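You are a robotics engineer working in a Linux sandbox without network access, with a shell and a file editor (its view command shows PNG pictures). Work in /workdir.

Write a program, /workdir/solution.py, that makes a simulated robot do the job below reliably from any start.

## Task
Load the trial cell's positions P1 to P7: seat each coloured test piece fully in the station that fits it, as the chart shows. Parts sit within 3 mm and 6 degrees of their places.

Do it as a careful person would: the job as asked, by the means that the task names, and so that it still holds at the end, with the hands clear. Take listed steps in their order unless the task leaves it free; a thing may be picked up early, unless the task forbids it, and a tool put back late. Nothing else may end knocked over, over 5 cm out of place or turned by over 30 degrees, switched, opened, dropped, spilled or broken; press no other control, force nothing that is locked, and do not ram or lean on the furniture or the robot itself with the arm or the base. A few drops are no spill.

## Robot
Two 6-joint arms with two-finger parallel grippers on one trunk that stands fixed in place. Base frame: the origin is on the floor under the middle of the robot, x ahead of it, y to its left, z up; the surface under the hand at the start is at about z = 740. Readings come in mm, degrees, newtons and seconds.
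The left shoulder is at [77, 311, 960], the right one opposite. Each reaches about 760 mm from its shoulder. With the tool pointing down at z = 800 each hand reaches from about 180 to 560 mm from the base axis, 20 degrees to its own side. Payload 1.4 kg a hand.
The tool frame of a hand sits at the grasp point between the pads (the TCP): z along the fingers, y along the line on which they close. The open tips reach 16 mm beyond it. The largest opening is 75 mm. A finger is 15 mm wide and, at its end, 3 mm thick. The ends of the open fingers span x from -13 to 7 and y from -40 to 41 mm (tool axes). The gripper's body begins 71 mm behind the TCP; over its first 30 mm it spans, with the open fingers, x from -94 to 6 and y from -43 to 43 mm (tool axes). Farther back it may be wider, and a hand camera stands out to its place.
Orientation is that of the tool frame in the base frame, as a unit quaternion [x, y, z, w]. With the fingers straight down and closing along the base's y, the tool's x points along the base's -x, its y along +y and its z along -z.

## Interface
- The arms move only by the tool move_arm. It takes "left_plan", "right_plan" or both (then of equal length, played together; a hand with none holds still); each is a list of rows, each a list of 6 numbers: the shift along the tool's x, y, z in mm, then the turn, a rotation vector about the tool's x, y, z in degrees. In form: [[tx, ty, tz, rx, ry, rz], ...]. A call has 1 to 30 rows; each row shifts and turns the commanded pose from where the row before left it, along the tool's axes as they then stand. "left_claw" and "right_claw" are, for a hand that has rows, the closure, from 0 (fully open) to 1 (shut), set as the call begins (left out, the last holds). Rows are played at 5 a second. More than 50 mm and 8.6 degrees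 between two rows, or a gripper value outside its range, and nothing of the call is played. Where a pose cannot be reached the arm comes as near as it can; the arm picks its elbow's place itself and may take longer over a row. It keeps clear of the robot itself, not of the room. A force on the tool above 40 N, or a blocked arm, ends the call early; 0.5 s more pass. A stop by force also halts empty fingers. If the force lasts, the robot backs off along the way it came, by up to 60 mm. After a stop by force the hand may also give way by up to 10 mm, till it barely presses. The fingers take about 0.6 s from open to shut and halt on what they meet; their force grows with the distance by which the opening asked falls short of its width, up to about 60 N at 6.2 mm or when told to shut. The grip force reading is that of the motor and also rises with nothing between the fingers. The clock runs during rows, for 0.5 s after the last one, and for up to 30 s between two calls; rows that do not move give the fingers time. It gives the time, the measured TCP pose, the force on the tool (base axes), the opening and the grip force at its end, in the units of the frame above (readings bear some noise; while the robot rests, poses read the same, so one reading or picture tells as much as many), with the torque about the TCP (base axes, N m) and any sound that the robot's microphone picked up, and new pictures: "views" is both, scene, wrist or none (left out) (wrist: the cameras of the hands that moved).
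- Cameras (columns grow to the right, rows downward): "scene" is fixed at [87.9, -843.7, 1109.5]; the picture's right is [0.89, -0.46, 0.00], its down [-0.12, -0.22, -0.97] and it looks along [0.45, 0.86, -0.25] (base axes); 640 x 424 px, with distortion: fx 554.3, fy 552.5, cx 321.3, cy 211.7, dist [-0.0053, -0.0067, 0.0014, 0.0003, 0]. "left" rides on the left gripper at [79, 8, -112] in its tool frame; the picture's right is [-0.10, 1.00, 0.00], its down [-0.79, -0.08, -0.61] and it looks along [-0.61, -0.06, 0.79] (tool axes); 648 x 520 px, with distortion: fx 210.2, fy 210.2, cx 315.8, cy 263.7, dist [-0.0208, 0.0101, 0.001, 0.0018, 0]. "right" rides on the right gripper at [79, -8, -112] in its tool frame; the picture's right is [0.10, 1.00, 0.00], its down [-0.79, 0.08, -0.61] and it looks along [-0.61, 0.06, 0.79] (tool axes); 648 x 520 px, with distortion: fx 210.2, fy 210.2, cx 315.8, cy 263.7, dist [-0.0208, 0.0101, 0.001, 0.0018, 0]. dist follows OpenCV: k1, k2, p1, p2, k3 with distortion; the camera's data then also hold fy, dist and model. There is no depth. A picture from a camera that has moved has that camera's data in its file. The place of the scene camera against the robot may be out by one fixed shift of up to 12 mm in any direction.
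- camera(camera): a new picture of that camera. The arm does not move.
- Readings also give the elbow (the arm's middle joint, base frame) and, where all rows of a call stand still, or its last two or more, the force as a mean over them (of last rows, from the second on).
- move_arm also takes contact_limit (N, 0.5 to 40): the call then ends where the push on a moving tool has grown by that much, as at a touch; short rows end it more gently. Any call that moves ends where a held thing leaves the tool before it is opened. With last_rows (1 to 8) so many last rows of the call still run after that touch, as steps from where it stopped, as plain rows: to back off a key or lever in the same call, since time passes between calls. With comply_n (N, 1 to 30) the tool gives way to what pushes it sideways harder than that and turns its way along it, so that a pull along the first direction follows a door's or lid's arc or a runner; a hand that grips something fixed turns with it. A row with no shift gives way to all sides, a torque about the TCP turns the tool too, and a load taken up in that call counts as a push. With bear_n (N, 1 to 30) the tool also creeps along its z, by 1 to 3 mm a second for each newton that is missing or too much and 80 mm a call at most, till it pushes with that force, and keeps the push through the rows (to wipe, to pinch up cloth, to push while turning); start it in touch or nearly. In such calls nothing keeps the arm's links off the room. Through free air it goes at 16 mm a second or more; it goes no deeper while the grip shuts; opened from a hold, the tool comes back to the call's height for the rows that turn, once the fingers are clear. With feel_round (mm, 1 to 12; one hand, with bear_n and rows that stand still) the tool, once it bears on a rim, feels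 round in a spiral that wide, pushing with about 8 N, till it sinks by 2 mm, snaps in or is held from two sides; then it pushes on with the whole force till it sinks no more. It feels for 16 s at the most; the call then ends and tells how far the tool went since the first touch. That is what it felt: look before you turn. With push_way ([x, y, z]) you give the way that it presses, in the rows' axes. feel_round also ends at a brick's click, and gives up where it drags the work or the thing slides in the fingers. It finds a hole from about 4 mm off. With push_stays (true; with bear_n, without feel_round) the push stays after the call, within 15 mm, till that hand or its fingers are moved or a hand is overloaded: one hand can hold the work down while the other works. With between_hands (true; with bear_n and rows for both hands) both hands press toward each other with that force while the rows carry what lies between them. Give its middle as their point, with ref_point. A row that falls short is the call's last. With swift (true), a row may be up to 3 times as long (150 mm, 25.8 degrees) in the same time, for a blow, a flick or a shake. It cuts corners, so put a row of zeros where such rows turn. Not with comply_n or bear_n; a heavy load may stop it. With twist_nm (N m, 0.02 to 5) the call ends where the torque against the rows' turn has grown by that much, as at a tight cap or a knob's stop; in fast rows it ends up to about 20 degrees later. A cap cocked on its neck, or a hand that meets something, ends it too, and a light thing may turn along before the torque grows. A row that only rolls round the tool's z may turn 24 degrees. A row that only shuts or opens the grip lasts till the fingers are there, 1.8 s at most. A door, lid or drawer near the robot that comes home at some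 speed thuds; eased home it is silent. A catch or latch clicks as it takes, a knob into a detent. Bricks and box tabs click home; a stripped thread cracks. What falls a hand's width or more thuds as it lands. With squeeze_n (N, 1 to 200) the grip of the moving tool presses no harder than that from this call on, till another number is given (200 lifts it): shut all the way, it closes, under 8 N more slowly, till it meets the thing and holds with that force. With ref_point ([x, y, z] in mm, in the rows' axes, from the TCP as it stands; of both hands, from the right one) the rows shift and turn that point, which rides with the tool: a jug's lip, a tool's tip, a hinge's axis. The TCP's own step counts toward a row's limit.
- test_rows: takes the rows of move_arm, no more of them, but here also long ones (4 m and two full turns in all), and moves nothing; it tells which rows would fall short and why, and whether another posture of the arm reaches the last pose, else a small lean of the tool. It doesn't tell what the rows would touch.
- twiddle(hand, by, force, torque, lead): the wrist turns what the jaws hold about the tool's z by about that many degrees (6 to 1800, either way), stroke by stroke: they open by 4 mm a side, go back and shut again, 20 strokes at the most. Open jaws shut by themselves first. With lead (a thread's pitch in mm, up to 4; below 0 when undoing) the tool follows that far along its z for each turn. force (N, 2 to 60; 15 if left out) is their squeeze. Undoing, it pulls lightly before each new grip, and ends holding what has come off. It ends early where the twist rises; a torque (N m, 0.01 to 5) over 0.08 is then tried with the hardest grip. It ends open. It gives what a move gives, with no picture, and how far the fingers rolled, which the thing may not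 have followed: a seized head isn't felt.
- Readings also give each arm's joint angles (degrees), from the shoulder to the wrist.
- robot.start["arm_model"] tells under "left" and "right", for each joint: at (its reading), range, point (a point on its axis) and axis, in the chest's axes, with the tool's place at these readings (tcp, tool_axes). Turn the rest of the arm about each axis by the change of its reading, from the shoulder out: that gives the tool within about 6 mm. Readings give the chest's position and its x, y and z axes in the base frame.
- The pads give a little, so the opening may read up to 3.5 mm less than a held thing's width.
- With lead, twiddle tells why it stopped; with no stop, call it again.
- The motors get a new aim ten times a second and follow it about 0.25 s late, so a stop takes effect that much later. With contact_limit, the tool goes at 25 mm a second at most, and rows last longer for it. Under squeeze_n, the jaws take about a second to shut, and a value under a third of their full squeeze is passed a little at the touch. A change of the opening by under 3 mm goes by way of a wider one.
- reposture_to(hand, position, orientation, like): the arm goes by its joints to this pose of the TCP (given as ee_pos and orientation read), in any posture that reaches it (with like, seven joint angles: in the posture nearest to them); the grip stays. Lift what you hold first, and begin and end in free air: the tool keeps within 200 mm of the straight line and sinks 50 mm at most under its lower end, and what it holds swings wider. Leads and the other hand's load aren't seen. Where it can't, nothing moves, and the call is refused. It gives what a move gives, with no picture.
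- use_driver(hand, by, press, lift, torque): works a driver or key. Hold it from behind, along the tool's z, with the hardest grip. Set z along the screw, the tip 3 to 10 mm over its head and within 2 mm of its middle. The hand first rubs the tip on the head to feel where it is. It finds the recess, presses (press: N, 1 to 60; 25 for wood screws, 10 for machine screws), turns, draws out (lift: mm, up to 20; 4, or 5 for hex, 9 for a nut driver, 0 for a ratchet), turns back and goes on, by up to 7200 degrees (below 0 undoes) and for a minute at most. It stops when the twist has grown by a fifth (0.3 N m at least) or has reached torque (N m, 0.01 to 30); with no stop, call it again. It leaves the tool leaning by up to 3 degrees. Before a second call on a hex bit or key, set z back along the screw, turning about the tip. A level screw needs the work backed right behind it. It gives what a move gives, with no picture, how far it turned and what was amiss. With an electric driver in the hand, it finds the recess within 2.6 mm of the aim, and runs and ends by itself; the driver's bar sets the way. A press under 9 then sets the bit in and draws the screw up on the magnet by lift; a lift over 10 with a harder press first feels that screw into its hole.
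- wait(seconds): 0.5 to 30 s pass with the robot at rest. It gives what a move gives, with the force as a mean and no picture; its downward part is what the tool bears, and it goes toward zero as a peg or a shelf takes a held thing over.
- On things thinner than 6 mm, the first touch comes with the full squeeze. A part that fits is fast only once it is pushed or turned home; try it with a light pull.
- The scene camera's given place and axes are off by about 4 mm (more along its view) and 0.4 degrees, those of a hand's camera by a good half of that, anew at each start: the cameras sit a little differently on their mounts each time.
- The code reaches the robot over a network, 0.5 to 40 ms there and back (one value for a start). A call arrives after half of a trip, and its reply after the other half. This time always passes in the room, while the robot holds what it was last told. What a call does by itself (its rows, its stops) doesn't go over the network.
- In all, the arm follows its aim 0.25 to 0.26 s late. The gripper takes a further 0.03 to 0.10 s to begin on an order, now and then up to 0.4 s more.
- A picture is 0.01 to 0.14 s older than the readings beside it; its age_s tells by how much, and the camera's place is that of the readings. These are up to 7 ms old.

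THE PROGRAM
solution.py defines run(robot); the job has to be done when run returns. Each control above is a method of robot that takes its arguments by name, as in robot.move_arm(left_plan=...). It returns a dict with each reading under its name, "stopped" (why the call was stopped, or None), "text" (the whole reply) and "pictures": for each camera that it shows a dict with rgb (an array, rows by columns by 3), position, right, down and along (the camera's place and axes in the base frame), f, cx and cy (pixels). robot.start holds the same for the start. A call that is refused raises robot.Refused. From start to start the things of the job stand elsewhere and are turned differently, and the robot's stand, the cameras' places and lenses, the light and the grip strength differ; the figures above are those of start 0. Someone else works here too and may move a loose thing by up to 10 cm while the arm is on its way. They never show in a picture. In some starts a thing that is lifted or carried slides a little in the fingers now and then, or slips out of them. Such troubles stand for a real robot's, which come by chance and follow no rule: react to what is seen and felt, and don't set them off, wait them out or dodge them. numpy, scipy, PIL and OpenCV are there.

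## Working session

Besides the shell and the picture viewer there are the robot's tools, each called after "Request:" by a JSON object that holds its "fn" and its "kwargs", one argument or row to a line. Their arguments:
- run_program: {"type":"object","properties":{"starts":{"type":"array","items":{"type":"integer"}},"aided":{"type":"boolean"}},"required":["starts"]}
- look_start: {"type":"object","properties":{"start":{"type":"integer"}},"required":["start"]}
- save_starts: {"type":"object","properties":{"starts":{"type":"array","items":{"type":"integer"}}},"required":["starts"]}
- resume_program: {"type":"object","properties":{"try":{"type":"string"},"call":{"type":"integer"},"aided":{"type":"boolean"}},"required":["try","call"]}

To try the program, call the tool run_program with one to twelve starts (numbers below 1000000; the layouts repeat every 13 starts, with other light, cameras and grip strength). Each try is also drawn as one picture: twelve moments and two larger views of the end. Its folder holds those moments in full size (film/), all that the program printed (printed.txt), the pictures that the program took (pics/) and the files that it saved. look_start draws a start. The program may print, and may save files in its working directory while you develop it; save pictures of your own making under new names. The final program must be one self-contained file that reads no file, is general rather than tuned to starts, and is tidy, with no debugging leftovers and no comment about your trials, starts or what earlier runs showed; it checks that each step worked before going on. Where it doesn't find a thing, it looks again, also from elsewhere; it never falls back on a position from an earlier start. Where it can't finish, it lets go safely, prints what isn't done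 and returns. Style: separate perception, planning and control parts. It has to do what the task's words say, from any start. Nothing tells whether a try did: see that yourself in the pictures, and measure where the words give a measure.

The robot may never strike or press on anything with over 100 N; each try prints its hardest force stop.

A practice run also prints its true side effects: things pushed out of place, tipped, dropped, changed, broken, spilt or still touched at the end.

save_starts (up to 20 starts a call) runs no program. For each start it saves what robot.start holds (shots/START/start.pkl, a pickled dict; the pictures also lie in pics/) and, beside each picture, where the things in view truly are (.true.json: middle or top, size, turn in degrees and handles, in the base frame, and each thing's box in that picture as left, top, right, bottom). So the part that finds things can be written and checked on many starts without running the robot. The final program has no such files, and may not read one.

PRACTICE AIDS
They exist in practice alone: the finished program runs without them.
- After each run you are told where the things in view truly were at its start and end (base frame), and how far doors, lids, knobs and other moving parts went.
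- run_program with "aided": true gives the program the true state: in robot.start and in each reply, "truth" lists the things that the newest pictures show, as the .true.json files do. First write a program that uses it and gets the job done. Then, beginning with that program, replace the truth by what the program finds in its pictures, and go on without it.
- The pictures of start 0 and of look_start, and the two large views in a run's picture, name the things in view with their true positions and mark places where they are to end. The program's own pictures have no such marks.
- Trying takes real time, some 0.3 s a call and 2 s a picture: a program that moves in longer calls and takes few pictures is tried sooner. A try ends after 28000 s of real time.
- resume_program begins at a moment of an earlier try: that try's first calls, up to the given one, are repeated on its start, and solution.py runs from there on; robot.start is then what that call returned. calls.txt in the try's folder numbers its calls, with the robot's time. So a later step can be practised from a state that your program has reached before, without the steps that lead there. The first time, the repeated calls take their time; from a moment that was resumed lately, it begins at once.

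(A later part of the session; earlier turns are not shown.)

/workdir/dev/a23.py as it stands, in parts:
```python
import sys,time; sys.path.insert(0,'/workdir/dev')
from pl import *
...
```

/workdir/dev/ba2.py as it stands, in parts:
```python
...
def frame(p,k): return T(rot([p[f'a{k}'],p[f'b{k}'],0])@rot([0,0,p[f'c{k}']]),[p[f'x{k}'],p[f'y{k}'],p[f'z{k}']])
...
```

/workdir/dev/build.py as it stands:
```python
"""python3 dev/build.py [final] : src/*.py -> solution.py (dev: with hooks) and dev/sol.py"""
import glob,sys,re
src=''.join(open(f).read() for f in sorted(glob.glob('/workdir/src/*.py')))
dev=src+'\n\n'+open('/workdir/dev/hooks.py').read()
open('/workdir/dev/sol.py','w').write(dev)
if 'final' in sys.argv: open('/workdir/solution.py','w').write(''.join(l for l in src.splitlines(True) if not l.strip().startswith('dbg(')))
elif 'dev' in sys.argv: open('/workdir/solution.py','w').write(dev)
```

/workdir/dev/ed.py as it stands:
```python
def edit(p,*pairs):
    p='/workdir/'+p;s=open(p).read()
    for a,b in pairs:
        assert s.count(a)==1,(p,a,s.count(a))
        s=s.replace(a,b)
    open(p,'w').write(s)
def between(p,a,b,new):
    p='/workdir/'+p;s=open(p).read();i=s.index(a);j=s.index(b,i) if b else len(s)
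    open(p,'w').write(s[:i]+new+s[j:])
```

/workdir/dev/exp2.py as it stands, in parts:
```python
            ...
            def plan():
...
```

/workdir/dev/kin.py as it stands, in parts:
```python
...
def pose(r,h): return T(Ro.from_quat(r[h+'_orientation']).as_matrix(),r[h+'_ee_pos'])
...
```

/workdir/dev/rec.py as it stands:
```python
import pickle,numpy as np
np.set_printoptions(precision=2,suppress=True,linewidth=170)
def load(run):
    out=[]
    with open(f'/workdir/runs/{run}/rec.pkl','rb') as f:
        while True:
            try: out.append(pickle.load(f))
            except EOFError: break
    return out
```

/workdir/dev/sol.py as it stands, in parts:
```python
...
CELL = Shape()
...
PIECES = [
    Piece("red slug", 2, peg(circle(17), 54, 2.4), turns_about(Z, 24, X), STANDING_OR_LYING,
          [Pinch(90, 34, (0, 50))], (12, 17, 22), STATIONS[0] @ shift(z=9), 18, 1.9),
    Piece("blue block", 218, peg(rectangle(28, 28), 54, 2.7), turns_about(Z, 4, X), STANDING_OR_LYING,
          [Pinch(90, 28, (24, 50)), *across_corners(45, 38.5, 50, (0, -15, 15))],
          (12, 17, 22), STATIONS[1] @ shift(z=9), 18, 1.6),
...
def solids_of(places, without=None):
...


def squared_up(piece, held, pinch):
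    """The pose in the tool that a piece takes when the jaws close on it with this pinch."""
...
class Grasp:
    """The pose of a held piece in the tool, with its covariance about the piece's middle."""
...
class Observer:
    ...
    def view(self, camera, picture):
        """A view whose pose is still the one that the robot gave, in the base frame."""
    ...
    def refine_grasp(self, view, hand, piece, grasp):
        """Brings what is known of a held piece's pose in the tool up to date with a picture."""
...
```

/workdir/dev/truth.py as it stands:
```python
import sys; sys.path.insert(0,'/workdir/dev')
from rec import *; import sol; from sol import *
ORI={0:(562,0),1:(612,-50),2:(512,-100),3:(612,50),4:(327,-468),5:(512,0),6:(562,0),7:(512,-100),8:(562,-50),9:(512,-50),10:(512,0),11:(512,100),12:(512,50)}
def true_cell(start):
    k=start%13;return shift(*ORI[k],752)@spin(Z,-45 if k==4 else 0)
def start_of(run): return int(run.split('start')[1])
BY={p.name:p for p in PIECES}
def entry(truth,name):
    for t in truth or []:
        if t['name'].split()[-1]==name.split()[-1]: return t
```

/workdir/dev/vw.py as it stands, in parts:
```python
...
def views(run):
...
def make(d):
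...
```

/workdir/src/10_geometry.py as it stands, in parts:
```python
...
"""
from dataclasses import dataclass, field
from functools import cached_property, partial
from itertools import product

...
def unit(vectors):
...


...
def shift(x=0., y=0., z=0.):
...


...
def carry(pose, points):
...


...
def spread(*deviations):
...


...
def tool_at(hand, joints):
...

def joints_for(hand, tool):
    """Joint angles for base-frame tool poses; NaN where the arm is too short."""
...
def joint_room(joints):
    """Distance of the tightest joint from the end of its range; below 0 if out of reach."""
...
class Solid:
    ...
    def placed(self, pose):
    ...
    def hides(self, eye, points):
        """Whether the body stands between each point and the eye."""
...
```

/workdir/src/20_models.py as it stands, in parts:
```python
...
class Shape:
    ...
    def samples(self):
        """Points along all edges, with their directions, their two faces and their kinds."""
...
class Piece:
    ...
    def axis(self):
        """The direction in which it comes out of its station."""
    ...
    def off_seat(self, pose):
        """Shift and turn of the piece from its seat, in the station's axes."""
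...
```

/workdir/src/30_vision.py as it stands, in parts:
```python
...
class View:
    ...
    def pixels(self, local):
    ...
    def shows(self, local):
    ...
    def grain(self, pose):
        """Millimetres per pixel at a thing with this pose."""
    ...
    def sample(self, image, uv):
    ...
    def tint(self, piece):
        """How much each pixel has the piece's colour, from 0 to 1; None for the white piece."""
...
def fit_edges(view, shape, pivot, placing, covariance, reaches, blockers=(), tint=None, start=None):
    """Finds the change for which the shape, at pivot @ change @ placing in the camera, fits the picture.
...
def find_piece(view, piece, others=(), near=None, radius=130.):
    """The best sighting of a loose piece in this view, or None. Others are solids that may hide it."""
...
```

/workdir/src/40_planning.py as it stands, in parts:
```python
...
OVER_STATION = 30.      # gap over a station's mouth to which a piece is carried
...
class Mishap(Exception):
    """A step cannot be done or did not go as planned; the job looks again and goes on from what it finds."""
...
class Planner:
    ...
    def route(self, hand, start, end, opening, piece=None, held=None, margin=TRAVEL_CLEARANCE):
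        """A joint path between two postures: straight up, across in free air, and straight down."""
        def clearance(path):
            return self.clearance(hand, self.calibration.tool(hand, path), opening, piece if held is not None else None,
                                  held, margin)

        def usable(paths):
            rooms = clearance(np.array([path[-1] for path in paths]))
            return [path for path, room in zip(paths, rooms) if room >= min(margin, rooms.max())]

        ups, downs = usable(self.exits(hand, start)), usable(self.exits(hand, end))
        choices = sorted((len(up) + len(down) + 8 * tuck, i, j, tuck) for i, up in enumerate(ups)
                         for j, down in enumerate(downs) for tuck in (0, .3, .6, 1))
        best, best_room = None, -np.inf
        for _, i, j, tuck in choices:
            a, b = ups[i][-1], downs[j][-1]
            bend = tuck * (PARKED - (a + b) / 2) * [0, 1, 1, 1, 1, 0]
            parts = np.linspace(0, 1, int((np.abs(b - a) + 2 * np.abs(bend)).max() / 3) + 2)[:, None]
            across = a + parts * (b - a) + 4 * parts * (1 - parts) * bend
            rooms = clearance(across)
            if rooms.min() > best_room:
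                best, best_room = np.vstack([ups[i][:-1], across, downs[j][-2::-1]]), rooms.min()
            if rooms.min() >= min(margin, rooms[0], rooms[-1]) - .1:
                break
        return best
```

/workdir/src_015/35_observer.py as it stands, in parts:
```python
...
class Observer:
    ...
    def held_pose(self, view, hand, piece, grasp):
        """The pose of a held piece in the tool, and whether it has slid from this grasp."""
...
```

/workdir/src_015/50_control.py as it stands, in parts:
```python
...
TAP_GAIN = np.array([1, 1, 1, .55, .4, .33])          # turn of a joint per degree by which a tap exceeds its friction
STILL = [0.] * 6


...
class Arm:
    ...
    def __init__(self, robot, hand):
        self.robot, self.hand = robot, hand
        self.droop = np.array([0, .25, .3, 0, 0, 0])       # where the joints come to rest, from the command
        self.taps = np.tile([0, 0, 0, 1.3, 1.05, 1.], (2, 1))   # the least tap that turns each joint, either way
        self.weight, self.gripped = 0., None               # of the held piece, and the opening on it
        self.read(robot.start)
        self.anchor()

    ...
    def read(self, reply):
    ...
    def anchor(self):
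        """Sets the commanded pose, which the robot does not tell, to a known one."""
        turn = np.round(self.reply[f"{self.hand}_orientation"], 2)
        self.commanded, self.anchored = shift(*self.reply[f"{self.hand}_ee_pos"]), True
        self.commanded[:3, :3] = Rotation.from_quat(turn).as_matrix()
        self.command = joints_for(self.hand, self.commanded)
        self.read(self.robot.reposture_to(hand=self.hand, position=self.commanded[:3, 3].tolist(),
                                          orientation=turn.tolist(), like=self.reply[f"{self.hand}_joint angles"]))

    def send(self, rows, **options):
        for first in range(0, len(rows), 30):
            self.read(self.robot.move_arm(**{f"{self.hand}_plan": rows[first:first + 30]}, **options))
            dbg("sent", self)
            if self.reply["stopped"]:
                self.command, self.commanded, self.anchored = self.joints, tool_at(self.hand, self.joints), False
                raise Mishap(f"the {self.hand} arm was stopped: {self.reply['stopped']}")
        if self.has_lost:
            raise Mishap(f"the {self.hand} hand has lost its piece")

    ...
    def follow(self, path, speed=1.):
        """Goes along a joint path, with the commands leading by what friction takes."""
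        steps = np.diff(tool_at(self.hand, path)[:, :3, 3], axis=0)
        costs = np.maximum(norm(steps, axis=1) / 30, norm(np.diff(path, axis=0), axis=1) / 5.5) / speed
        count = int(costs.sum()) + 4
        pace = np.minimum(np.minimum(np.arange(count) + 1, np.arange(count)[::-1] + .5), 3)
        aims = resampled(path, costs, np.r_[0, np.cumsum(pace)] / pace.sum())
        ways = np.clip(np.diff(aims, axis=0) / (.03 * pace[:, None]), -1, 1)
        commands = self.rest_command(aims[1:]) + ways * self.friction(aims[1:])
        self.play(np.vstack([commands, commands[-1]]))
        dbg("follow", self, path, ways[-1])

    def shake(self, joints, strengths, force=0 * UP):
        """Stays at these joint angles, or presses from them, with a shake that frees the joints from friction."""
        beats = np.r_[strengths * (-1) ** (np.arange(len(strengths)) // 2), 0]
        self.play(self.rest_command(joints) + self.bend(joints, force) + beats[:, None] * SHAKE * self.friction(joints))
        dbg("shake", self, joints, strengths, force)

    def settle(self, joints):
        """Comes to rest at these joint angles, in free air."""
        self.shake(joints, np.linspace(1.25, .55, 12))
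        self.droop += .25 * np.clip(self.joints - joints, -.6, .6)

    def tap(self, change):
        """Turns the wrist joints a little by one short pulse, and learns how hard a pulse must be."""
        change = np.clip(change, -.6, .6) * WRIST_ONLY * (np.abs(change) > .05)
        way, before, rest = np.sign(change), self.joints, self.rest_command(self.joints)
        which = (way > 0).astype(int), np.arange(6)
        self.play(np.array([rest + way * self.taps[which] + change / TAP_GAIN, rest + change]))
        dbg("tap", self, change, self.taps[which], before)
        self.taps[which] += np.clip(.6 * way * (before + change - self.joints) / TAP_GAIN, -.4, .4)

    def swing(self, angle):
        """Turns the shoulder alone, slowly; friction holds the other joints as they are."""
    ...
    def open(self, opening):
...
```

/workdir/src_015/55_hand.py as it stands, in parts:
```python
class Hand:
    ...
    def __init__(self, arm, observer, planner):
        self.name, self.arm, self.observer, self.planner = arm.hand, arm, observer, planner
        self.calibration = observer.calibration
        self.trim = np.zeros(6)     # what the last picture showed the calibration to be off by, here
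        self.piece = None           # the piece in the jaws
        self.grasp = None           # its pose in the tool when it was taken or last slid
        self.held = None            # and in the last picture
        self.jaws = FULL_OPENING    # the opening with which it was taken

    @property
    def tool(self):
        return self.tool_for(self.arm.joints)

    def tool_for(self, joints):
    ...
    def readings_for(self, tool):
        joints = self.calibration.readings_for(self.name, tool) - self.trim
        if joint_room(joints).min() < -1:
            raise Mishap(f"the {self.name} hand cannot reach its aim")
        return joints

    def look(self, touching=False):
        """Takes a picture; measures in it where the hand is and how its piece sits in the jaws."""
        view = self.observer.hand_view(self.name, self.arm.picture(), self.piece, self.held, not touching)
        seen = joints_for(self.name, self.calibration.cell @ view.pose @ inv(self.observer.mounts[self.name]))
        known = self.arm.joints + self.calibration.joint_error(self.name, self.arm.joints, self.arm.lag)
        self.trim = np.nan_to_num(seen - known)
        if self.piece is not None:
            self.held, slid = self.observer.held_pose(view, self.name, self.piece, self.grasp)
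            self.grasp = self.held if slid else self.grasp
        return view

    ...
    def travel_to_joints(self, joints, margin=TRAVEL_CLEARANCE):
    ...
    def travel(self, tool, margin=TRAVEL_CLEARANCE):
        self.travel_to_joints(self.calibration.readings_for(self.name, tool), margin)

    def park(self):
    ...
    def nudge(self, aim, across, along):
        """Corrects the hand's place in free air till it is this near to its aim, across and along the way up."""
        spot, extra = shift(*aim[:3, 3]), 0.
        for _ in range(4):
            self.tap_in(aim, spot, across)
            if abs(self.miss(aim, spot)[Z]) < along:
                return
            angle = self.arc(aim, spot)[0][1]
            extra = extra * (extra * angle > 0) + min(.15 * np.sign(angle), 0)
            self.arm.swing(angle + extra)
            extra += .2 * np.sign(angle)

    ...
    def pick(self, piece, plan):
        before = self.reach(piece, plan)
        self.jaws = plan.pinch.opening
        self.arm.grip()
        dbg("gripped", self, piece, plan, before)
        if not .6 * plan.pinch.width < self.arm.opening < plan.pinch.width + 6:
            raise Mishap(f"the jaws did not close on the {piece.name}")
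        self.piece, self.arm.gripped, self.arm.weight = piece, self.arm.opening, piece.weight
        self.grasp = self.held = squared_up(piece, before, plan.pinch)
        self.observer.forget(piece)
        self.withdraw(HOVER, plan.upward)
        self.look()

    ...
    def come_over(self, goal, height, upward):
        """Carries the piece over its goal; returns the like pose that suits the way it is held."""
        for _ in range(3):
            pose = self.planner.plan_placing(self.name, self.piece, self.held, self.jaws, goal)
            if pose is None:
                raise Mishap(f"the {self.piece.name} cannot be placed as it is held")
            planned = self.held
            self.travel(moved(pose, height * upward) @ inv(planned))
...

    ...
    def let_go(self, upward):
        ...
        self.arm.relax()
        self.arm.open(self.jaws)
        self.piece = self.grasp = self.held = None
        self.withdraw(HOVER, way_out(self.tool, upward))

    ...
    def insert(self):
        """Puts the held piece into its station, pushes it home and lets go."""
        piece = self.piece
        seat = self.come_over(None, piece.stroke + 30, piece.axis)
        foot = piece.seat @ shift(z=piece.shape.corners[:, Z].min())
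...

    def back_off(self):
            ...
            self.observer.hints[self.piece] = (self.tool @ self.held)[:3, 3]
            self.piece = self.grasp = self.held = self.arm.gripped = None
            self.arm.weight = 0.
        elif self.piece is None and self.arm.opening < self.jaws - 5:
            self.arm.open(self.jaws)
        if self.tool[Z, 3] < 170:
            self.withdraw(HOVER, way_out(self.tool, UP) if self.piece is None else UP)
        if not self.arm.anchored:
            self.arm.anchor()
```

```bash
cd /workdir && cat > /tmp/e1.py <<'EOF'
import sys; sys.path.insert(0,'/workdir/dev')
from ed import *
edit('src/10_geometry.py',("from dataclasses import","from contextlib import suppress\nfrom dataclasses import"),
 ("from itertools import product","from itertools import chain, product"))
edit('src/50_control.py',
("""        self.commanded, self.anchored = shift(*self.reply[f"{self.hand}_ee_pos"]), True
        self.commanded[:3, :3] = Rotation.from_quat(turn).as_matrix()
        self.command = joints_for(self.hand, self.commanded)
        self.read(self.robot.reposture_to(hand=self.hand, position=self.commanded[:3, 3].tolist(),
                                          orientation=turn.tolist(), like=self.reply[f"{self.hand}_joint angles"]))
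""","""        self.commanded = shift(*self.reply[f"{self.hand}_ee_pos"])
        self.commanded[:3, :3] = Rotation.from_quat(turn).as_matrix()
        self.command = joints_for(self.hand, self.commanded)
        with suppress(self.robot.Refused):
            self.read(self.robot.reposture_to(hand=self.hand, position=self.commanded[:3, 3].tolist(),
                                              orientation=turn.tolist(), like=self.reply[f"{self.hand}_joint angles"]))
"""),
("self.command, self.commanded, self.anchored = self.joints, tool_at(self.hand, self.joints), False","self.command, self.commanded = self.joints, tool_at(self.hand, self.joints)"),
('''        """Goes along a joint path, with the commands leading by what friction takes."""''',
 '''        """Goes along a joint path, with the commands leading by what friction takes; tells whether it arrived."""'''),
("""        dbg("follow", self, path, ways[-1])
""","""        dbg("follow", self, path, ways[-1])
        arrived = np.abs(self.joints - path[-1]).max() < ASTRAY
        if not arrived:
            dbg("NOTE astray", self.joints - path[-1])
            self.anchor()
        return arrived
"""),
("STILL = [0.] * 6\n","ASTRAY = 1.7    # a joint this far from its aim is held back, or its command is not what it is taken for\nSTILL = [0.] * 6\n"),
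("        self.droop += .25 * np.clip(self.joints - joints, -.6, .6)\n",
"""        if np.abs(self.joints - joints).max() < ASTRAY:
            self.droop = np.clip(self.droop + .25 * np.clip(self.joints - joints, -.6, .6), -1, 1)
        else:
            dbg("NOTE astray in settle", self.joints - joints)
            self.anchor()
"""),
("""        self.taps[which] += np.clip(.6 * way * (before + change - self.joints) / TAP_GAIN, -.4, .4)
""","""        if np.abs(self.joints - before)[:3].max() > .7:
            dbg("NOTE astray in tap", self.joints - before)
            return self.anchor()
        short = np.clip(.6 * way * (before + change - self.joints) / TAP_GAIN, -.4, .4)
        self.taps[which] = np.clip(self.taps[which] + short, .5, 2.2)
"""),
("np.tile([0, 0, 0, 1.3, 1.05, 1.], (2, 1))","np.tile([1., 1., 1., 1.3, 1.05, 1.], (2, 1))"),
)
edit('src/55_hand.py',
("""        self.piece = None           # the piece in the jaws
        self.grasp = None           # its pose in the tool when it was taken or last slid
        self.held = None            # and in the last picture
        self.jaws = FULL_OPENING    # the opening with which it was taken

""","""        self.piece = None           # the piece in the jaws
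        self.grasp = None           # how it sits there
        self.pinch = None           # the way in which the jaws last closed

    @property
    def held(self):
        return self.grasp and self.grasp.pose

"""),
("""        if joint_room(joints).min() < -1:
""","""        if np.isnan(joints).any() or joint_room(joints).min() < -4:
"""),
("""            self.held, slid = self.observer.held_pose(view, self.name, self.piece, self.grasp)
            self.grasp = self.held if slid else self.grasp
""","""            self.observer.refine_grasp(view, self.name, self.piece, self.grasp)
"""),
("""        self.trim = np.zeros(6)
        if np.abs(joints - self.arm.joints).max() > 2:
            self.arm.follow(self.planner.route(self.name, self.arm.joints, joints, self.arm.opening, self.piece,
                                               self.held, margin))
""","""        self.trim = np.zeros(6)
        for _ in range(3):
            if np.abs(joints - self.arm.joints).max() < 2 or self.arm.follow(self.planner.route(
                    self.name, self.arm.joints, joints, self.arm.opening, self.piece, self.held, margin)):
                return
        raise Mishap(f"the {self.name} arm does not get to its aim")
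"""),
("""        self.travel_to_joints(self.calibration.readings_for(self.name, tool), margin)
""","""        self.trim = np.zeros(6)
        self.travel_to_joints(self.readings_for(tool), margin)
"""),
("            self.arm.swing(angle + extra)\n","            self.arm.swing(np.clip(angle + extra, -3, 3))\n"),
("        self.jaws = plan.pinch.opening\n","        self.pinch = plan.pinch\n"),
("        self.grasp = self.held = squared_up(piece, before, plan.pinch)\n","        self.grasp = Grasp(squared_up(piece, before, plan.pinch))\n"),
("self.held, self.jaws, goal)","self.held, self.pinch, goal)"),
("""        self.arm.open(self.jaws)
        self.piece = self.grasp = self.held = None
""","""        self.arm.open(self.pinch.release)
        self.piece = self.grasp = None
"""),
("self.come_over(None, piece.stroke + 30, piece.axis)","self.come_over(piece.seat, piece.stroke + OVER_STATION, piece.axis)"),
("""            self.piece = self.grasp = self.held = self.arm.gripped = None
            self.arm.weight = 0.
        elif self.piece is None and self.arm.opening < self.jaws - 5:
            self.arm.open(self.jaws)
""","""            self.piece = self.grasp = self.arm.gripped = None
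            self.arm.weight = 0.
        elif self.piece is None and self.pinch and self.arm.opening < self.pinch.release - 5:
            self.arm.open(self.pinch.release)
"""),
("""        if not self.arm.anchored:
            self.arm.anchor()
""","""        self.arm.anchor()
"""),
)
edit('src/40_planning.py',("""        best, best_room = None, -np.inf
""","""        best, best_room = None, -np.inf
"""))
EOF
python3 /tmp/e1.py && OPENBLAS_NUM_THREADS=1 python3 - <<'EOF'
import sys; sys.path.insert(0,'/workdir/dev')
from rec import *
import glob
# distribution of follow misses in healthy runs
for run in ['014_start5','014_start7','015_start2','015_start4','015_start6']:
    R=load(run);m=[np.abs(r[5]-r[3][-1]).max() for r in R if r[1]=='follow']
    s=[np.abs(r[6]-r[3]).max() for r in R if r[1]=='shake' and len(r[4])==12]
    t=[np.abs(r[6]-r[5])[:3].max() for r in R if r[1]=='tap']
    print(run,len(m),np.sort(m)[-6:],np.sort(s)[-4:],np.sort(t)[-4:])
EOF
```

```text
014_start5 104 [1.36 1.42 1.46 1.62 1.72 2.17] [0.95 0.98 1.17 1.31] [0.89 1.01 1.2  1.29]
014_start7 75 [1.05 1.15 1.2  1.33 1.49 1.88] [0.78 0.88 1.04 1.79] [0.22 0.24 0.39 0.42]
015_start2 107 [1.5  1.55 1.64 1.99 2.38 3.26] [1.08 1.35 1.51 3.01] [2.3  2.62 4.12 5.08]
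015_start4 77 [1.03 1.21 1.23 1.44 1.45 1.58] [0.37 0.4  0.44 1.1 ] [0.12 0.13 0.18 0.43]
015_start6 82 [1.51 1.66 1.74 1.82 1.94 3.  ] [0.89 1.04 1.05 1.19] [1.02 1.09 1.1  1.47]
```

```bash
cd /workdir && OPENBLAS_NUM_THREADS=1 python3 - <<'EOF'
import sys; sys.path.insert(0,'/workdir/dev')
from rec import *
import glob
np.set_printoptions(precision=1,suppress=True,linewidth=170)
for run in ['014_start5','014_start7','015_start4','015_start6']:
    R=load(run);print(run)
    for r in R:
        if r[1]=='follow' and np.abs(r[5]-r[3][-1]).max()>1.5: print(' follow',r[0],r[2],r[5]-r[3][-1],r[3][-1],'len',np.abs(r[3][-1]-r[3][0]).max().round(1),'ways',r[4],r[7])
        if r[1]=='shake' and len(r[4])==12 and np.abs(r[6]-r[3]).max()>1.1: print(' settle',r[0],r[2],r[6]-r[3],r[3])
        if r[1]=='tap' and np.abs(r[6]-r[5])[:3].max()>.7: print(' tap',r[0],r[2],r[6]-r[5],r[5])
EOF
```

```text
014_start5
 settle 90.8 left [ 0.1 -1.2 -0.   0.1  0.1  0. ] [16.8 33.8 99.9 14.4 92.2  2.1]
 follow 177.6 right [ 0.3  1.  -2.2  1.4 -0.4 -0.1] [38.7 58.7 48.5 13.7 96.3  7.8] len 71.8 ways [ 0.1  1.   1.  -1.   0.1  0.1] 3.2
 settle 183.3 right [ 0.1 -1.3  0.7 -0.2 -0.   0.1] [38.7 60.2 50.9  9.1 96.1  8.2]
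 tap 187.3 right [ 0.   0.  -0.8  0.  -0.1  0. ] [38.9 58.7 51.5  9.2 97.4  8.3]
 tap 257.1 right [ 0.1 -0.  -0.7  0.1  0.1  0. ] [38.2 57.9 49.2 43.  85.7 -2.7]
 tap 258.1 right [-0.  -0.2 -0.9  1.2  0.3 -0. ] [38.3 57.9 48.5 43.1 85.8 -2.7]
 tap 259.7 right [ 0.  -0.1 -0.7 -0.  -0.7  0. ] [38.3 57.7 47.6 44.3 86.1 -2.7]
 tap 260.7 right [ 0.  -0.2 -0.8  0.7  0.2  0. ] [38.3 57.6 46.9 44.3 85.4 -2.7]
 follow 288.1 right [ 0.   0.8 -1.6  1.   0.  -0. ] [38.3 57.7 46.7 46.5 85.7 -2.9] len 10.5 ways [-0.1 -1.  -1.   1.  -0.1 -0.1] 0.0
 follow 320.2 left [-0.1 -0.3 -1.7  0.1  0.1 -0.4] [ 32.5  64.5  31.7  48.7 102.5  -2.1] len 4.2 ways [-1.   1.  -1.  -1.   0.3 -1. ] 2.5
 tap 325.6 left [-0.  -0.5  0.8 -0.8 -0.2  0. ] [ 32.7  63.9  33.1  48.1 102.4  -2.1]
 tap 332.4 left [-0.  -0.2  0.8  0.  -0.9 -0. ] [ 32.6  63.8  32.4  48.1 102.2  -2.1]
 tap 335.5 left [ 0.1 -0.9  1.  -1.1  0.2  0. ] [ 32.6  64.1  33.1  48.4 102.2  -2.1]
 tap 337.4 left [ 0.   0.4 -0.9  0.8 -0.  -0. ] [ 32.7  63.5  33.8  47.3 102.6  -2.1]
 tap 338.3 left [-0.1  0.4 -0.9  0.4  0.4 -0. ] [ 32.8  63.9  32.9  48.1 102.6  -2.1]
 tap 341.4 left [ 0.  -0.6  1.2 -0.2  0.1 -0. ] [ 32.7  64.1  32.4  48.2 102.6  -2.1]
 tap 343.2 left [-0.   0.6 -1.3  0.7 -0.2  0. ] [ 32.7  63.7  33.2  47.8 103.   -2.1]
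014_start7
 follow 171.3 right [-0.1 -1.4 -1.9  1.4 -0.1  0.7] [27.7 58.6 43.7 35.  86.1  0.1] len 58.3 ways [ 0.1 -1.   1.  -1.   0.1  0.1] 3.2
 settle 177.1 right [-0.  -0.7 -1.8  0.6 -0.3  0.1] [27.7 58.5 49.  28.4 85.8  0.3]
015_start4
 follow 267.5 right [-0.  -0.4 -0.3  1.6  0.2  0.2] [-34.8  -7.9 144.6 -12.6  83.4 -24.3] len 88.6 ways [-0.4  1.   1.  -1.  -0.3 -0.2] 1.2
 settle 273.4 right [-0.  -0.6  0.1  1.1  0.2 -0.1] [-33.7  -2.8 144.5 -18.2  86.5 -23. ]
015_start6
 follow 145.9 right [-0.   1.1 -1.6  1.9  0.1 -0.3] [36.  67.  38.9  8.7 96.4  4.9] len 48.8 ways [ 0.3  1.   1.  -1.   0.2  0.1] 1.6
 follow 180.9 right [ 0.   1.9 -3.   0.7 -0.1 -0.1] [35.8 74.  21.4 21.3 96.4  4.7] len 13.1 ways [-0.  1. -1.  1. -0. -0.] 0.0
 follow 213.4 right [ 0.1  0.7 -1.8  1.3 -0.   0.1] [36.  58.5 53.8 27.2 94.7  7. ] len 5.7 ways [ 0.2  1.   1.  -1.   0.2 -0.3] 0.9
 tap 224.3 right [-0.   0.  -1.   0.7 -0.2 -0. ] [36.  59.1 52.  28.6 93.3  7. ]
 tap 225.2 right [ 0.   0.  -0.7  0.6  0.1 -0. ] [36.  59.1 51.  29.3 93.1  7. ]
 tap 229.1 right [-0.   0.  -0.8  0.7  0.2 -0. ] [36.  59.1 48.7 31.3 93.6  7. ]
 tap 230.0 right [ 0.  -0.  -0.9  0.6  0.   0. ] [36.  59.2 47.9 32.  93.8  7. ]
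 tap 232.8 right [-0.  -0.  -0.7  0.8 -0.2 -0. ] [36.  59.2 46.6 33.1 93.8  7. ]
 tap 233.7 right [-0.   0.  -1.1  0.5 -0.   0. ] [35.9 59.2 45.9 33.9 93.6  7. ]
 tap 235.5 right [-0.   0.  -1.5  0.9  0.   0. ] [35.9 59.2 44.3 35.  93.5  7. ]
 settle 241.9 right [-0.1  0.5 -1.2  0.6 -0.1 -0. ] [36.3 58.6 53.8 27.2 94.8  7.2]
 tap 246.2 right [-0.   0.  -1.   0.7  0.  -0. ] [36.1 59.1 52.5 27.8 93.6  7.3]
 tap 247.3 right [-0.  -0.  -1.1  0.9 -0.   0. ] [36.1 59.2 51.5 28.5 93.6  7.3]
 tap 249.2 right [-0.   0.  -0.7  0.9 -0.1  0.1] [36.  59.1 50.3 29.4 93.5  7.3]
 tap 251.0 right [ 0.1  0.  -0.7  0.7  0.4  0. ] [36.  59.1 49.5 30.3 93.2  7.5]
 follow 352.9 right [-0.1  0.7 -1.5 -0.2 -0.5 -0.2] [27.4 58.8 39.2 52.2 91.   2. ] len 60.0 ways [ 1.   1.  -1.  -1.   0.5  1. ] 0.0
 follow 441.6 left [-0.   0.5 -1.6  1.7  0.2 -0.2] [ 38.4  72.1  38.7   6.6 117.6  28.6] len 3.3 ways [ 1.  1. -1. -1.  1.  1.] 1.2
 tap 448.3 left [ 0.   0.2 -0.8 -0.3  0.9  0. ] [ 38.4  71.7  38.9   6.9 116.7  28.5]
 follow 547.5 right [-0.1  0.6 -1.7  0.4 -0.5  0. ] [26.3 50.6 48.  61.8 91.1  2. ] len 58.8 ways [ 1.   1.  -1.  -1.   0.5  1. ] 0.0
```

```bash
cd /workdir && cat > /tmp/e2.py <<'EOF'
import sys; sys.path.insert(0,'/workdir/dev')
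from ed import *
between('src/30_vision.py','def refine_piece(','def find_piece(','''def blockers_near(view, pose, others):
    """The solids of the cell and of other pieces that may hide a thing at this pose, in the camera's frame."""
    return [solid.placed(inv(view.pose)) for solid in (*CELL.solids, *others)
            if norm(solid.middle - pose[:3, 3]) < solid.radius + 200]


def refine_piece(view, piece, pose, covariance, reaches, others, tint, start=None):
    """Fits a piece that is near this pose in the cell; the covariance is in the cell's axes."""
    middle = shift(*pose[:3, 3])
    fit = fit_edges(view, piece.shape, inv(view.pose) @ middle, inv(middle) @ pose, covariance, reaches,
                    blockers_near(view, pose, others), tint, start)
    return middle @ fit.change @ inv(middle) @ pose, fit


def colour_share(view, piece, pose, others, tint):
    """How much of what should show of a piece at this pose has its colour."""
    local = carry(inv(view.pose) @ pose, .75 * piece.shape.samples[0])
    local = local[view.shows(local)]
    for solid in (*view.robot, *blockers_near(view, pose, others)):
        local = local[~solid.hides(np.zeros(3), local)]
    return view.sample(tint, view.pixels(local)[None]).mean() if len(local) > 10 else 0.


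''')
EOF
python3 /tmp/e2.py && python3 dev/build.py && cat > dev/a24.py <<'EOF'
"""station check statistics on recorded views"""
import sys; sys.path.insert(0,'/workdir/dev')
from truth import *; from vw import make,views
cv2.setNumThreads(1)
rows=[]
for run in sys.argv[1:]:
    R=load(run);V=views(run)
    # time at which each piece was seated (last 'inside' with small z) and re-picked
    ev={p.name:[] for p in PIECES}
    for r in R:
        if r[1]=='gripped': ev[r[2]].append((r[0],'held'))
        if r[1]=='inside': ev[r[2]].append((r[0]+.1,'in' if r[3][2]<3 else 'held'))
    for n,d in V.items():
        if not d['reg']: continue
        v=make(d)
        for p in PIECES:
            st=[s for t,s in ev[p.name] if t<=d['t']];st=st[-1] if st else 'empty'
            if st=='held' or v.grain(p.seat)>1.5 or d['op']<5: continue
            if st=='empty' and n%3: continue
            if st=='in' and n%2 and v.grain(p.seat)>.9: continue
            others=solids_of(d['places'],p);tint=v.tint(p)
            fr=spread(.3,.3,.3,1,1,1);fr[:3,:3]+=25*np.outer(p.axis,p.axis)
            fits=[refine_piece(v,p,p.seat@shift(z=h),fr,(5,4,3,2,2),others,tint) for h in np.arange(0,p.stroke+3,5)]
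            cs=np.nan if tint is None else colour_share(v,p,p.seat,others,tint)
            def sig(f): return np.sqrt(p.axis@inv(f.information+inv(fr))[:3,:3]@p.axis)
            sight=unit(v.pose[:3,3]-p.seat[:3,3])
            rows.append(dict(run=run,n=n,name=p.name,st=st,grain=v.grain(p.seat),cs=cs,ang=np.degrees(np.arccos(sight@p.axis)),fits=[(p.off_seat(P)[2],f.quality,f.count,sig(f)) for P,f in fits]))
pickle.dump(rows,open('/workdir/dev/st_%s.pkl'%sys.argv[1],'wb'))
EOF
export OPENBLAS_NUM_THREADS=1; time (python3 dev/a24.py 014_start5 015_start4 & python3 dev/a24.py 014_start7 015_start6; wait)
```

```text
real	0m29.972s
user	0m53.737s
sys	0m0.924s
```

```bash
cd /workdir && cat > dev/a25.py <<'EOF'
import pickle,numpy as np,glob
np.set_printoptions(precision=2,suppress=True,linewidth=170)
rows=sum((pickle.load(open(f,'rb')) for f in glob.glob('/workdir/dev/st_*.pkl')),[])
for name in dict.fromkeys(r['name'] for r in rows):
    print(name)
    for st in('in','empty'):
        for lo,hi in((0,.9),(.9,1.2),(1.2,1.5)):
            S=[r for r in rows if r['name']==name and r['st']==st and lo<r['grain']<=hi and r['fits'][0][2]>25]
            if not S: continue
            best=[max(r['fits'],key=lambda f:f[1]*(f[2]>25)-.005*abs(f[0])) for r in S]
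            z=np.array([b[0] for b in best]);q=np.array([b[1] for b in best]);cs=np.array([r['cs'] for r in S]);z0=np.array([r['fits'][0][0] for r in S])
            P=lambda a:np.percentile(a,[0,10,50,90,100])
            print(f'  {st:5} g{hi} n{len(S):3} q',P(q),'cs',P(cs),*(('z',P(z).round(1),'z0',P(z0).round(1),'sig',np.median([b[3] for b in best]).round(2)) if st=='in' else ()))
EOF
python3 dev/a25.py
```

```text
red slug
  in    g0.9 n 18 q [0.64 0.69 0.82 0.86 0.9 ] cs [0.94 0.99 1.   1.   1.  ] z [-0.5  0.5  0.8  1.   1.2] z0 [-0.5  0.5  0.8  1.   1.2] sig 0.18
  in    g1.2 n 23 q [0.79 0.8  0.87 0.92 1.  ] cs [0.92 0.99 1.   1.   1.  ] z [-0.3 -0.1  0.6  0.9  1.6] z0 [-1.6 -0.3  0.6  0.9  1.6] sig 0.24
  in    g1.5 n 10 q [0.81 0.86 0.89 0.94 0.98] cs [0.92 0.97 0.99 1.   1.  ] z [-0.8  0.1  0.8  1.3  1.3] z0 [-1.   0.   0.8  1.3  1.3] sig 0.22
  empty g1.2 n  4 q [0.14 0.15 0.24 0.36 0.38] cs [0. 0. 0. 0. 0.]
  empty g1.5 n  2 q [0.27 0.27 0.29 0.3  0.31] cs [0. 0. 0. 0. 0.]
blue block
  in    g0.9 n 22 q [0.57 0.59 0.74 0.92 0.94] cs [0.88 0.92 1.   1.   1.  ] z [0.1 0.5 0.8 1.4 4.2] z0 [0.1 0.5 0.8 1.2 1.4] sig 0.15
  in    g1.2 n 29 q [0.27 0.52 0.84 1.   1.  ] cs [0.   0.43 1.   1.   1.  ] z [-0.4 -0.1  0.8  2.7 12.3] z0 [-0.7 -0.2  0.6  1.2  2.1] sig 0.3
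  in    g1.5 n  8 q [0.35 0.58 0.72 0.82 0.95] cs [0.   0.63 0.97 0.99 1.  ] z [0.4 0.7 1.  3.3 6.2] z0 [-0.6  0.1  0.8  1.   1. ] sig 0.22
  empty g1.2 n  6 q [0.27 0.29 0.39 0.47 0.48] cs [0. 0. 0. 0. 0.]
  empty g1.5 n  2 q [0.27 0.28 0.3  0.32 0.33] cs [0. 0. 0. 0. 0.]
green bush
  in    g0.9 n 39 q [0.42 0.63 0.7  0.85 0.94] cs [0.   0.82 0.93 0.98 1.  ] z [-0.8 -0.6 -0.4 -0.   0.1] z0 [-0.8 -0.6 -0.4 -0.   0.1] sig 0.26
  in    g1.2 n  2 q [0.75 0.76 0.8  0.83 0.84] cs [0.96 0.96 0.97 0.98 0.98] z [-2.5 -2.3 -1.3 -0.4 -0.1] z0 [-2.5 -2.4 -1.8 -1.1 -1. ] sig 0.9
  in    g1.5 n  9 q [0.69 0.7  0.88 0.97 0.98] cs [0.93 0.94 0.99 1.   1.  ] z [-1.1 -0.8 -0.6 -0.3 -0.1] z0 [-1.1 -0.9 -0.6 -0.3 -0.1] sig 0.25
  empty g0.9 n  3 q [0.08 0.1  0.17 0.21 0.21] cs [0. 0. 0. 0. 0.]
  empty g1.2 n 10 q [0.16 0.18 0.26 0.34 0.35] cs [0. 0. 0. 0. 0.]
  empty g1.5 n  5 q [0.21 0.22 0.3  0.44 0.52] cs [0. 0. 0. 0. 0.]
yellow plug
  in    g0.9 n 52 q [0.38 0.54 0.66 0.75 0.89] cs [0.88 0.92 1.   1.   1.  ] z [-2.3 -0.1  0.2  0.7 11.7] z0 [-2.3 -0.1  0.2  0.5  1.1] sig 0.19
  in    g1.2 n  4 q [0.55 0.57 0.62 0.65 0.66] cs [0.99 1.   1.   1.   1.  ] z [-0.8 -0.6  0.1  0.3  0.4] z0 [-0.8 -0.6  0.1  0.3  0.4] sig 0.25
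  in    g1.5 n  1 q [0.77 0.77 0.77 0.77 0.77] cs [1. 1. 1. 1. 1.] z [0.8 0.8 0.8 0.8 0.8] z0 [0.8 0.8 0.8 0.8 0.8] sig 0.57
  empty g0.9 n 11 q [0.14 0.17 0.19 0.32 0.43] cs [0.   0.   0.01 0.15 0.16]
  empty g1.2 n  5 q [0.15 0.16 0.17 0.19 0.19] cs [0.   0.   0.01 0.04 0.05]
  empty g1.5 n  9 q [0.24 0.26 0.34 0.38 0.4 ] cs [0.   0.   0.1  0.15 0.15]
orange shaft
  in    g0.9 n 22 q [0.5  0.51 0.64 0.91 0.95] cs [0.95 0.95 1.   1.   1.  ] z [-0.1 -0.   0.3  1.9  2. ] z0 [-0.1 -0.   0.3  1.8  2. ] sig 0.33
  in    g1.2 n 20 q [0.5  0.55 0.65 0.82 0.94] cs [0.98 0.99 1.   1.   1.  ] z [-0.5 -0.5 -0.2  1.5  1.8] z0 [-0.5 -0.5 -0.2  1.5  1.8] sig 0.41
  in    g1.5 n 19 q [0.6  0.66 0.83 0.93 0.94] cs [0.   0.76 1.   1.   1.  ] z [-0.6 -0.5  0.2  0.8  1.7] z0 [-0.6 -0.5  0.2  0.8  1.6] sig 0.42
  empty g0.9 n 11 q [0.1  0.15 0.22 0.32 0.34] cs [0. 0. 0. 0. 0.]
  empty g1.2 n  9 q [0.11 0.2  0.29 0.39 0.4 ] cs [0. 0. 0. 0. 0.]
  empty g1.5 n  7 q [0.27 0.28 0.38 0.48 0.5 ] cs [0. 0. 0. 0. 0.]
purple key
  in    g0.9 n 13 q [0.69 0.76 0.85 0.92 0.95] cs [0.91 0.92 0.99 1.   1.  ] z [0.2 0.5 0.8 1.2 1.3] z0 [0.2 0.5 0.8 1.2 1.3] sig 0.2
  in    g1.2 n 12 q [0.73 0.75 0.85 0.89 0.92] cs [0.   0.77 1.   1.   1.  ] z [-0.4  0.7  1.   1.1  1.1] z0 [-0.4  0.7  0.9  1.1  1.1] sig 0.48
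  in    g1.5 n  6 q [0.65 0.66 0.79 0.88 0.9 ] cs [0.46 0.71 0.98 1.   1.  ] z [-0.5  0.1  2.9 10.7 15.2] z0 [-0.6 -0.5  0.2  1.   1.2] sig 0.59
  empty g0.9 n  2 q [0.21 0.21 0.23 0.24 0.24] cs [0. 0. 0. 0. 0.]
  empty g1.2 n 17 q [0.11 0.13 0.31 0.39 0.44] cs [0. 0. 0. 0. 0.]
  empty g1.5 n  8 q [0.21 0.23 0.34 0.39 0.41] cs [0. 0. 0. 0. 0.]
white link
  in    g0.9 n 17 q [0.72 0.73 0.87 0.9  0.92] cs [nan nan nan nan nan] z [-0.5 -0.5 -0.3  0.1  0.2] z0 [-0.5 -0.5 -0.3  0.1  0.2] sig 0.33
  in    g1.2 n  8 q [0.81 0.87 0.9  0.94 1.  ] cs [nan nan nan nan nan] z [-0.9 -0.9 -0.6 -0.   0. ] z0 [-1.  -1.  -0.6 -0.1 -0.1] sig 0.45
  empty g0.9 n  5 q [0.   0.   0.11 0.14 0.15] cs [nan nan nan nan nan]
  empty g1.2 n 12 q [0.09 0.14 0.19 0.3  0.31] cs [nan nan nan nan nan]
  empty g1.5 n 15 q [0.09 0.15 0.22 0.37 0.39] cs [nan nan nan nan nan]
```

```bash
cd /workdir && ls runs/015_start4 | head -20; grep -h "STATION orange" runs/01[45]_start*/log.txt | cut -c1-150 | head -40
```

```text
calls.txt
dbg
film
film.png
log.txt
pics
printed.txt
rec.pkl
solution.py
 449.4   STATION orange shaft q0.86 n150 [-0.5 -0.7  0.8  3.2  0.8 -0.3] T[512.0, -55.0, 787.0] y110.0 t6
 386.9   STATION orange shaft q0.91 n149 [-0.7 -1.1  1.3  0.8  1.1  0.7] T[512.0, -156.0, 787.0] y110.0 t45
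 794.5   STATION orange shaft q0.91 n148 [-0.4  0.4 -0.1  2.7  0.6 -0.3] T[612.0, -104.0, 787.0] y110.0 t50
 488.6   STATION orange shaft q0.89 n150 [-0.3  0.3  0.4  0.   0.7  0. ] T[512.0, -155.0, 787.0] y110.0 t45
 822.5   STATION orange shaft q0.92 n143 [ 0.2  0.   0.9 -0.1  0.9  0.5] T[512.0, -155.0, 787.0] y110.0 t45
 530.9   STATION orange shaft q0.52 n153 [ 0.5 -0.5 -1.2  2.   2.2 -0. ] T[612.0, -6.0, 787.0] y110.0 t102
 543.9   STATION orange shaft q0.53 n163 [ 0.4  0.1  0.1  0.4 -0.1 -0. ] T[612.0, -6.0, 787.0] y110.0 t102
 543.9   STATION orange shaft q0.69 n161 [-0.1 -0.   0.1  0.2  0.2  0.2] T[612.0, -6.0, 787.0] y110.0 t102
 579.2   STATION orange shaft q0.58 n165 [ 0.2  0.1 -0.1  0.6 -0.2 -0.1] T[612.0, -6.0, 787.0] y110.0 t102
 579.2   STATION orange shaft q0.68 n163 [-0.1  0.   0.2  0.1  0.1  0.2] T[612.0, -6.0, 787.0] y110.0 t102
 610.0   STATION orange shaft q0.60 n176 [ 0.2  0.1  0.   0.4 -0.2 -0.1] T[612.0, -6.0, 787.0] y110.0 t102
 610.0   STATION orange shaft q0.69 n169 [-0.1  0.   0.2  0.1  0.1  0.2] T[612.0, -6.0, 787.0] y110.0 t102
1253.2   STATION orange shaft q0.53 n152 [0.7 0.  0.  0.5 0.6 0.9] T[612.0, -6.0, 787.0] y110.0 t102
1253.2   STATION orange shaft q0.68 n161 [-0.1 -0.1  0.   0.2  0.1  0.2] T[612.0, -6.0, 787.0] y110.0 t102
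1285.7   STATION orange shaft q0.59 n174 [0.7 0.  0.1 0.4 0.5 1. ] T[612.0, -6.0, 787.0] y110.0 t102
1285.7   STATION orange shaft q0.68 n167 [-0.1 -0.   0.2  0.2  0.1  0.2] T[612.0, -6.0, 787.0] y110.0 t102
1316.0   STATION orange shaft q0.62 n174 [0.7 0.  0.1 0.4 0.6 1. ] T[612.0, -6.0, 787.0] y110.0 t102
 332.7   STATION orange shaft q0.00 n0 [ 0.  0.  0.  0.  0. -0.] T[606.0, -64.0, 755.0] y-114.0 t0
 378.3   STATION orange shaft q0.74 n150 [-0.1  0.5 -0.  -3.2  0.4 -0.2] T[289.0, -506.0, 787.0] y65.0 t6
 535.1   STATION orange shaft q0.00 n0 [ 0.  0.  0.  0.  0. -0.] T[289.0, -506.0, 787.0] y65.0 t6
 539.6   STATION orange shaft q0.79 n174 [-0.5  0.1  1.8 -2.  -0.2 -0. ] T[289.0, -506.0, 787.0] y65.0 t6
 409.0   STATION orange shaft q0.93 n152 [-0.3  0.3  0.4  0.5  0.6  0. ] T[562.0, -55.0, 787.0] y-70.0 t45
 548.5   STATION orange shaft q0.82 n152 [ 0.2 -0.   0.8  0.2  0.9  0.3] T[562.0, -55.0, 787.0] y-70.0 t45
```

```bash
cd /workdir && for r in 014_start5 015_start4 015_start2; do echo == $r; awk '/GRIP orange/{f=1} f{print} /STATION orange/{if(f)exit}' runs/$r/log.txt | grep -v " v[0-9]" | cut -c1-150 | tail -14; done
```

```text
== 014_start5
 418.0   line_up [ 1.8 -2.  12.8 -0.5  0.1 -0.2] F [-4.5, 2.5, -1.6]
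 420.4   held q0.81 chg [ 0.2  0.  -0.1  0.1  0.1  0.1]  [  3.5 -56.4  68.3] T[515.0, -57.0, 821.0] y110.0 t1
 420.4   line_up [-0.5  0.9 13.1  0.2  0.7  0.4] F [-2.7, 2.0, -2.3]
 433.4   held q0.82 chg [ 0.1  0.  -0.   0.1  0.1  0.1]  [  3.5 -59.3  72.9] T[515.0, -59.0, 825.0] y110.0 t2
 433.4   line_up [ 1.6 -0.8 17.7 -0.  -0.  -0. ] F [-1.0, -0.6, -1.1]
 434.5   held q0.85 chg [ 0.2  0.  -0.1  0.1  0.1  0.1]  [  3.7 -57.4  72.2] T[516.0, -58.0, 825.0] y110.0 t2
 434.5   line_up [-0.1  0.3 17.   0.2  0.4  0.3] F [-0.4, 0.4, -2.1]
 436.8   lowered [-0.8 -0.5 -5.5 -0.1  1.   0.2] F [-7.4, 4.9, -1.1]
 439.6   pressed [-0.5 -0.   4.8 -0.1  0.6  0. ] F [-4.9, 2.6, -1.4]
 442.3   pressed [-1.7  1.  -0.1 -0.1  0.5  0.3] F [2.4, -1.3, 1.6]
 445.0   pressed [ 0.1 -1.  -0.2 -0.1  0.5  0.2] F [-2.9, 1.8, 1.5]
 445.0   held q0.87 chg [ 0.1  0.  -0.   0.1 -0.   0.1]  [  0.4 -55.1  34.6] T[512.0, -55.0, 787.0] y110.0 t0
 445.0   inside [0.2 0.2 0.3 0.  0.1 0.3] F [-2.9, 1.8, 1.5]
 449.4   STATION orange shaft q0.86 n150 [-0.5 -0.7  0.8  3.2  0.8 -0.3] T[512.0, -55.0, 787.0] y110.0 t6
== 015_start4
 324.1 STOP t: 324.1
left_ee_pos: [260.6, 461.9, 1006.5]
left_orientation: [-0.01, 1.0, 0.004, -0.005]
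left_wrist_force: [0.5, 0.6, -0.7]
left_moment: [-0.03, -0.01, 0.0]
left_gripper_width: 74.8
left_grasp_force: 0.0
left_joint angles: [-33.3, 5.1, 0.0, 93.3, 81.8, 90.6, -32.2]
left_elbow: [95.8, 325.4, 1220.2]
right_ee_pos: [615.3, -64.6, 835.7]
right_orientation: [-0.584, 0.751, 0.141, 0.273]
right_wrist_f
 324.1 MISHAP the right arm was stopped: stopped in row 9 (right hand): the held thing left the tool; the commanded pose is now the measured one
 332.7   STATION orange shaft q0.00 n0 [ 0.  0.  0.  0.  0. -0.] T[606.0, -64.0, 755.0] y-114.0 t0
== 015_start2
 456.7 GRIP orange shaft 29.0 want 30 at [ 0.1  0.8 16.4]
 459.0   held q0.76 chg [-0.5 -0.  -0.6 -0.1 -0.2  0.3]  [ 62.8 379.7  55.1] T[574.0, 280.0, 808.0] y148.0 t0
 465.6   held q0.81 chg [-0.4  0.1 -0.4  0.  -0.1  0.2]  [  1.4 -53.1  87.5] T[513.0, -153.0, 840.0] y109.0 t45
 470.8   held q0.80 chg [-0.4  0.  -0.5 -0.   0.   0.2]  [  2.6 -55.1  67. ] T[514.0, -155.0, 820.0] y109.0 t46
 470.8   line_up [-1.8  1.7 11.8 -0.3  0.1  0.1] F [2.8, -4.3, -1.1]
 472.9   held q0.82 chg [-0.3  0.1 -0.6 -0.1  0.   0.2]  [  1.4 -57.4  65.6] T[513.0, -157.0, 818.0] y109.0 t45
 472.9   line_up [ 0.2 -0.4 10.4 -0.9 -0.2 -0.6] F [-0.3, 2.5, -1.7]
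 476.3   lowered [-0.8 -0.6 -3.4 -1.   0.1 -0.6] F [-2.9, 4.7, 1.0]
 479.0   pressed [ 0.3 -1.1  6.4 -1.   0.2 -0.4] F [3.0, -4.2, -1.1]
 481.7   pressed [ 0.2  0.6  0.8  0.1 -0.2  0. ] F [-0.4, 0.5, 0.5]
 484.5   pressed [0.4 1.1 0.9 0.9 0.2 0.3] F [-1.9, 4.0, 3.2]
 484.5   held q0.79 chg [-0.3  0.1 -0.6 -0.  -0.1  0.3]  [  1.  -55.1  34.1] T[512.0, -155.0, 787.0] y110.0 t46
 484.5   inside [ 0.3  0.9 -0.2  0.6  0.2  0. ] F [-1.9, 4.0, 3.2]
 488.6   STATION orange shaft q0.89 n150 [-0.3  0.3  0.4  0.   0.7  0. ] T[512.0, -155.0, 787.0] y110.0 t45
```

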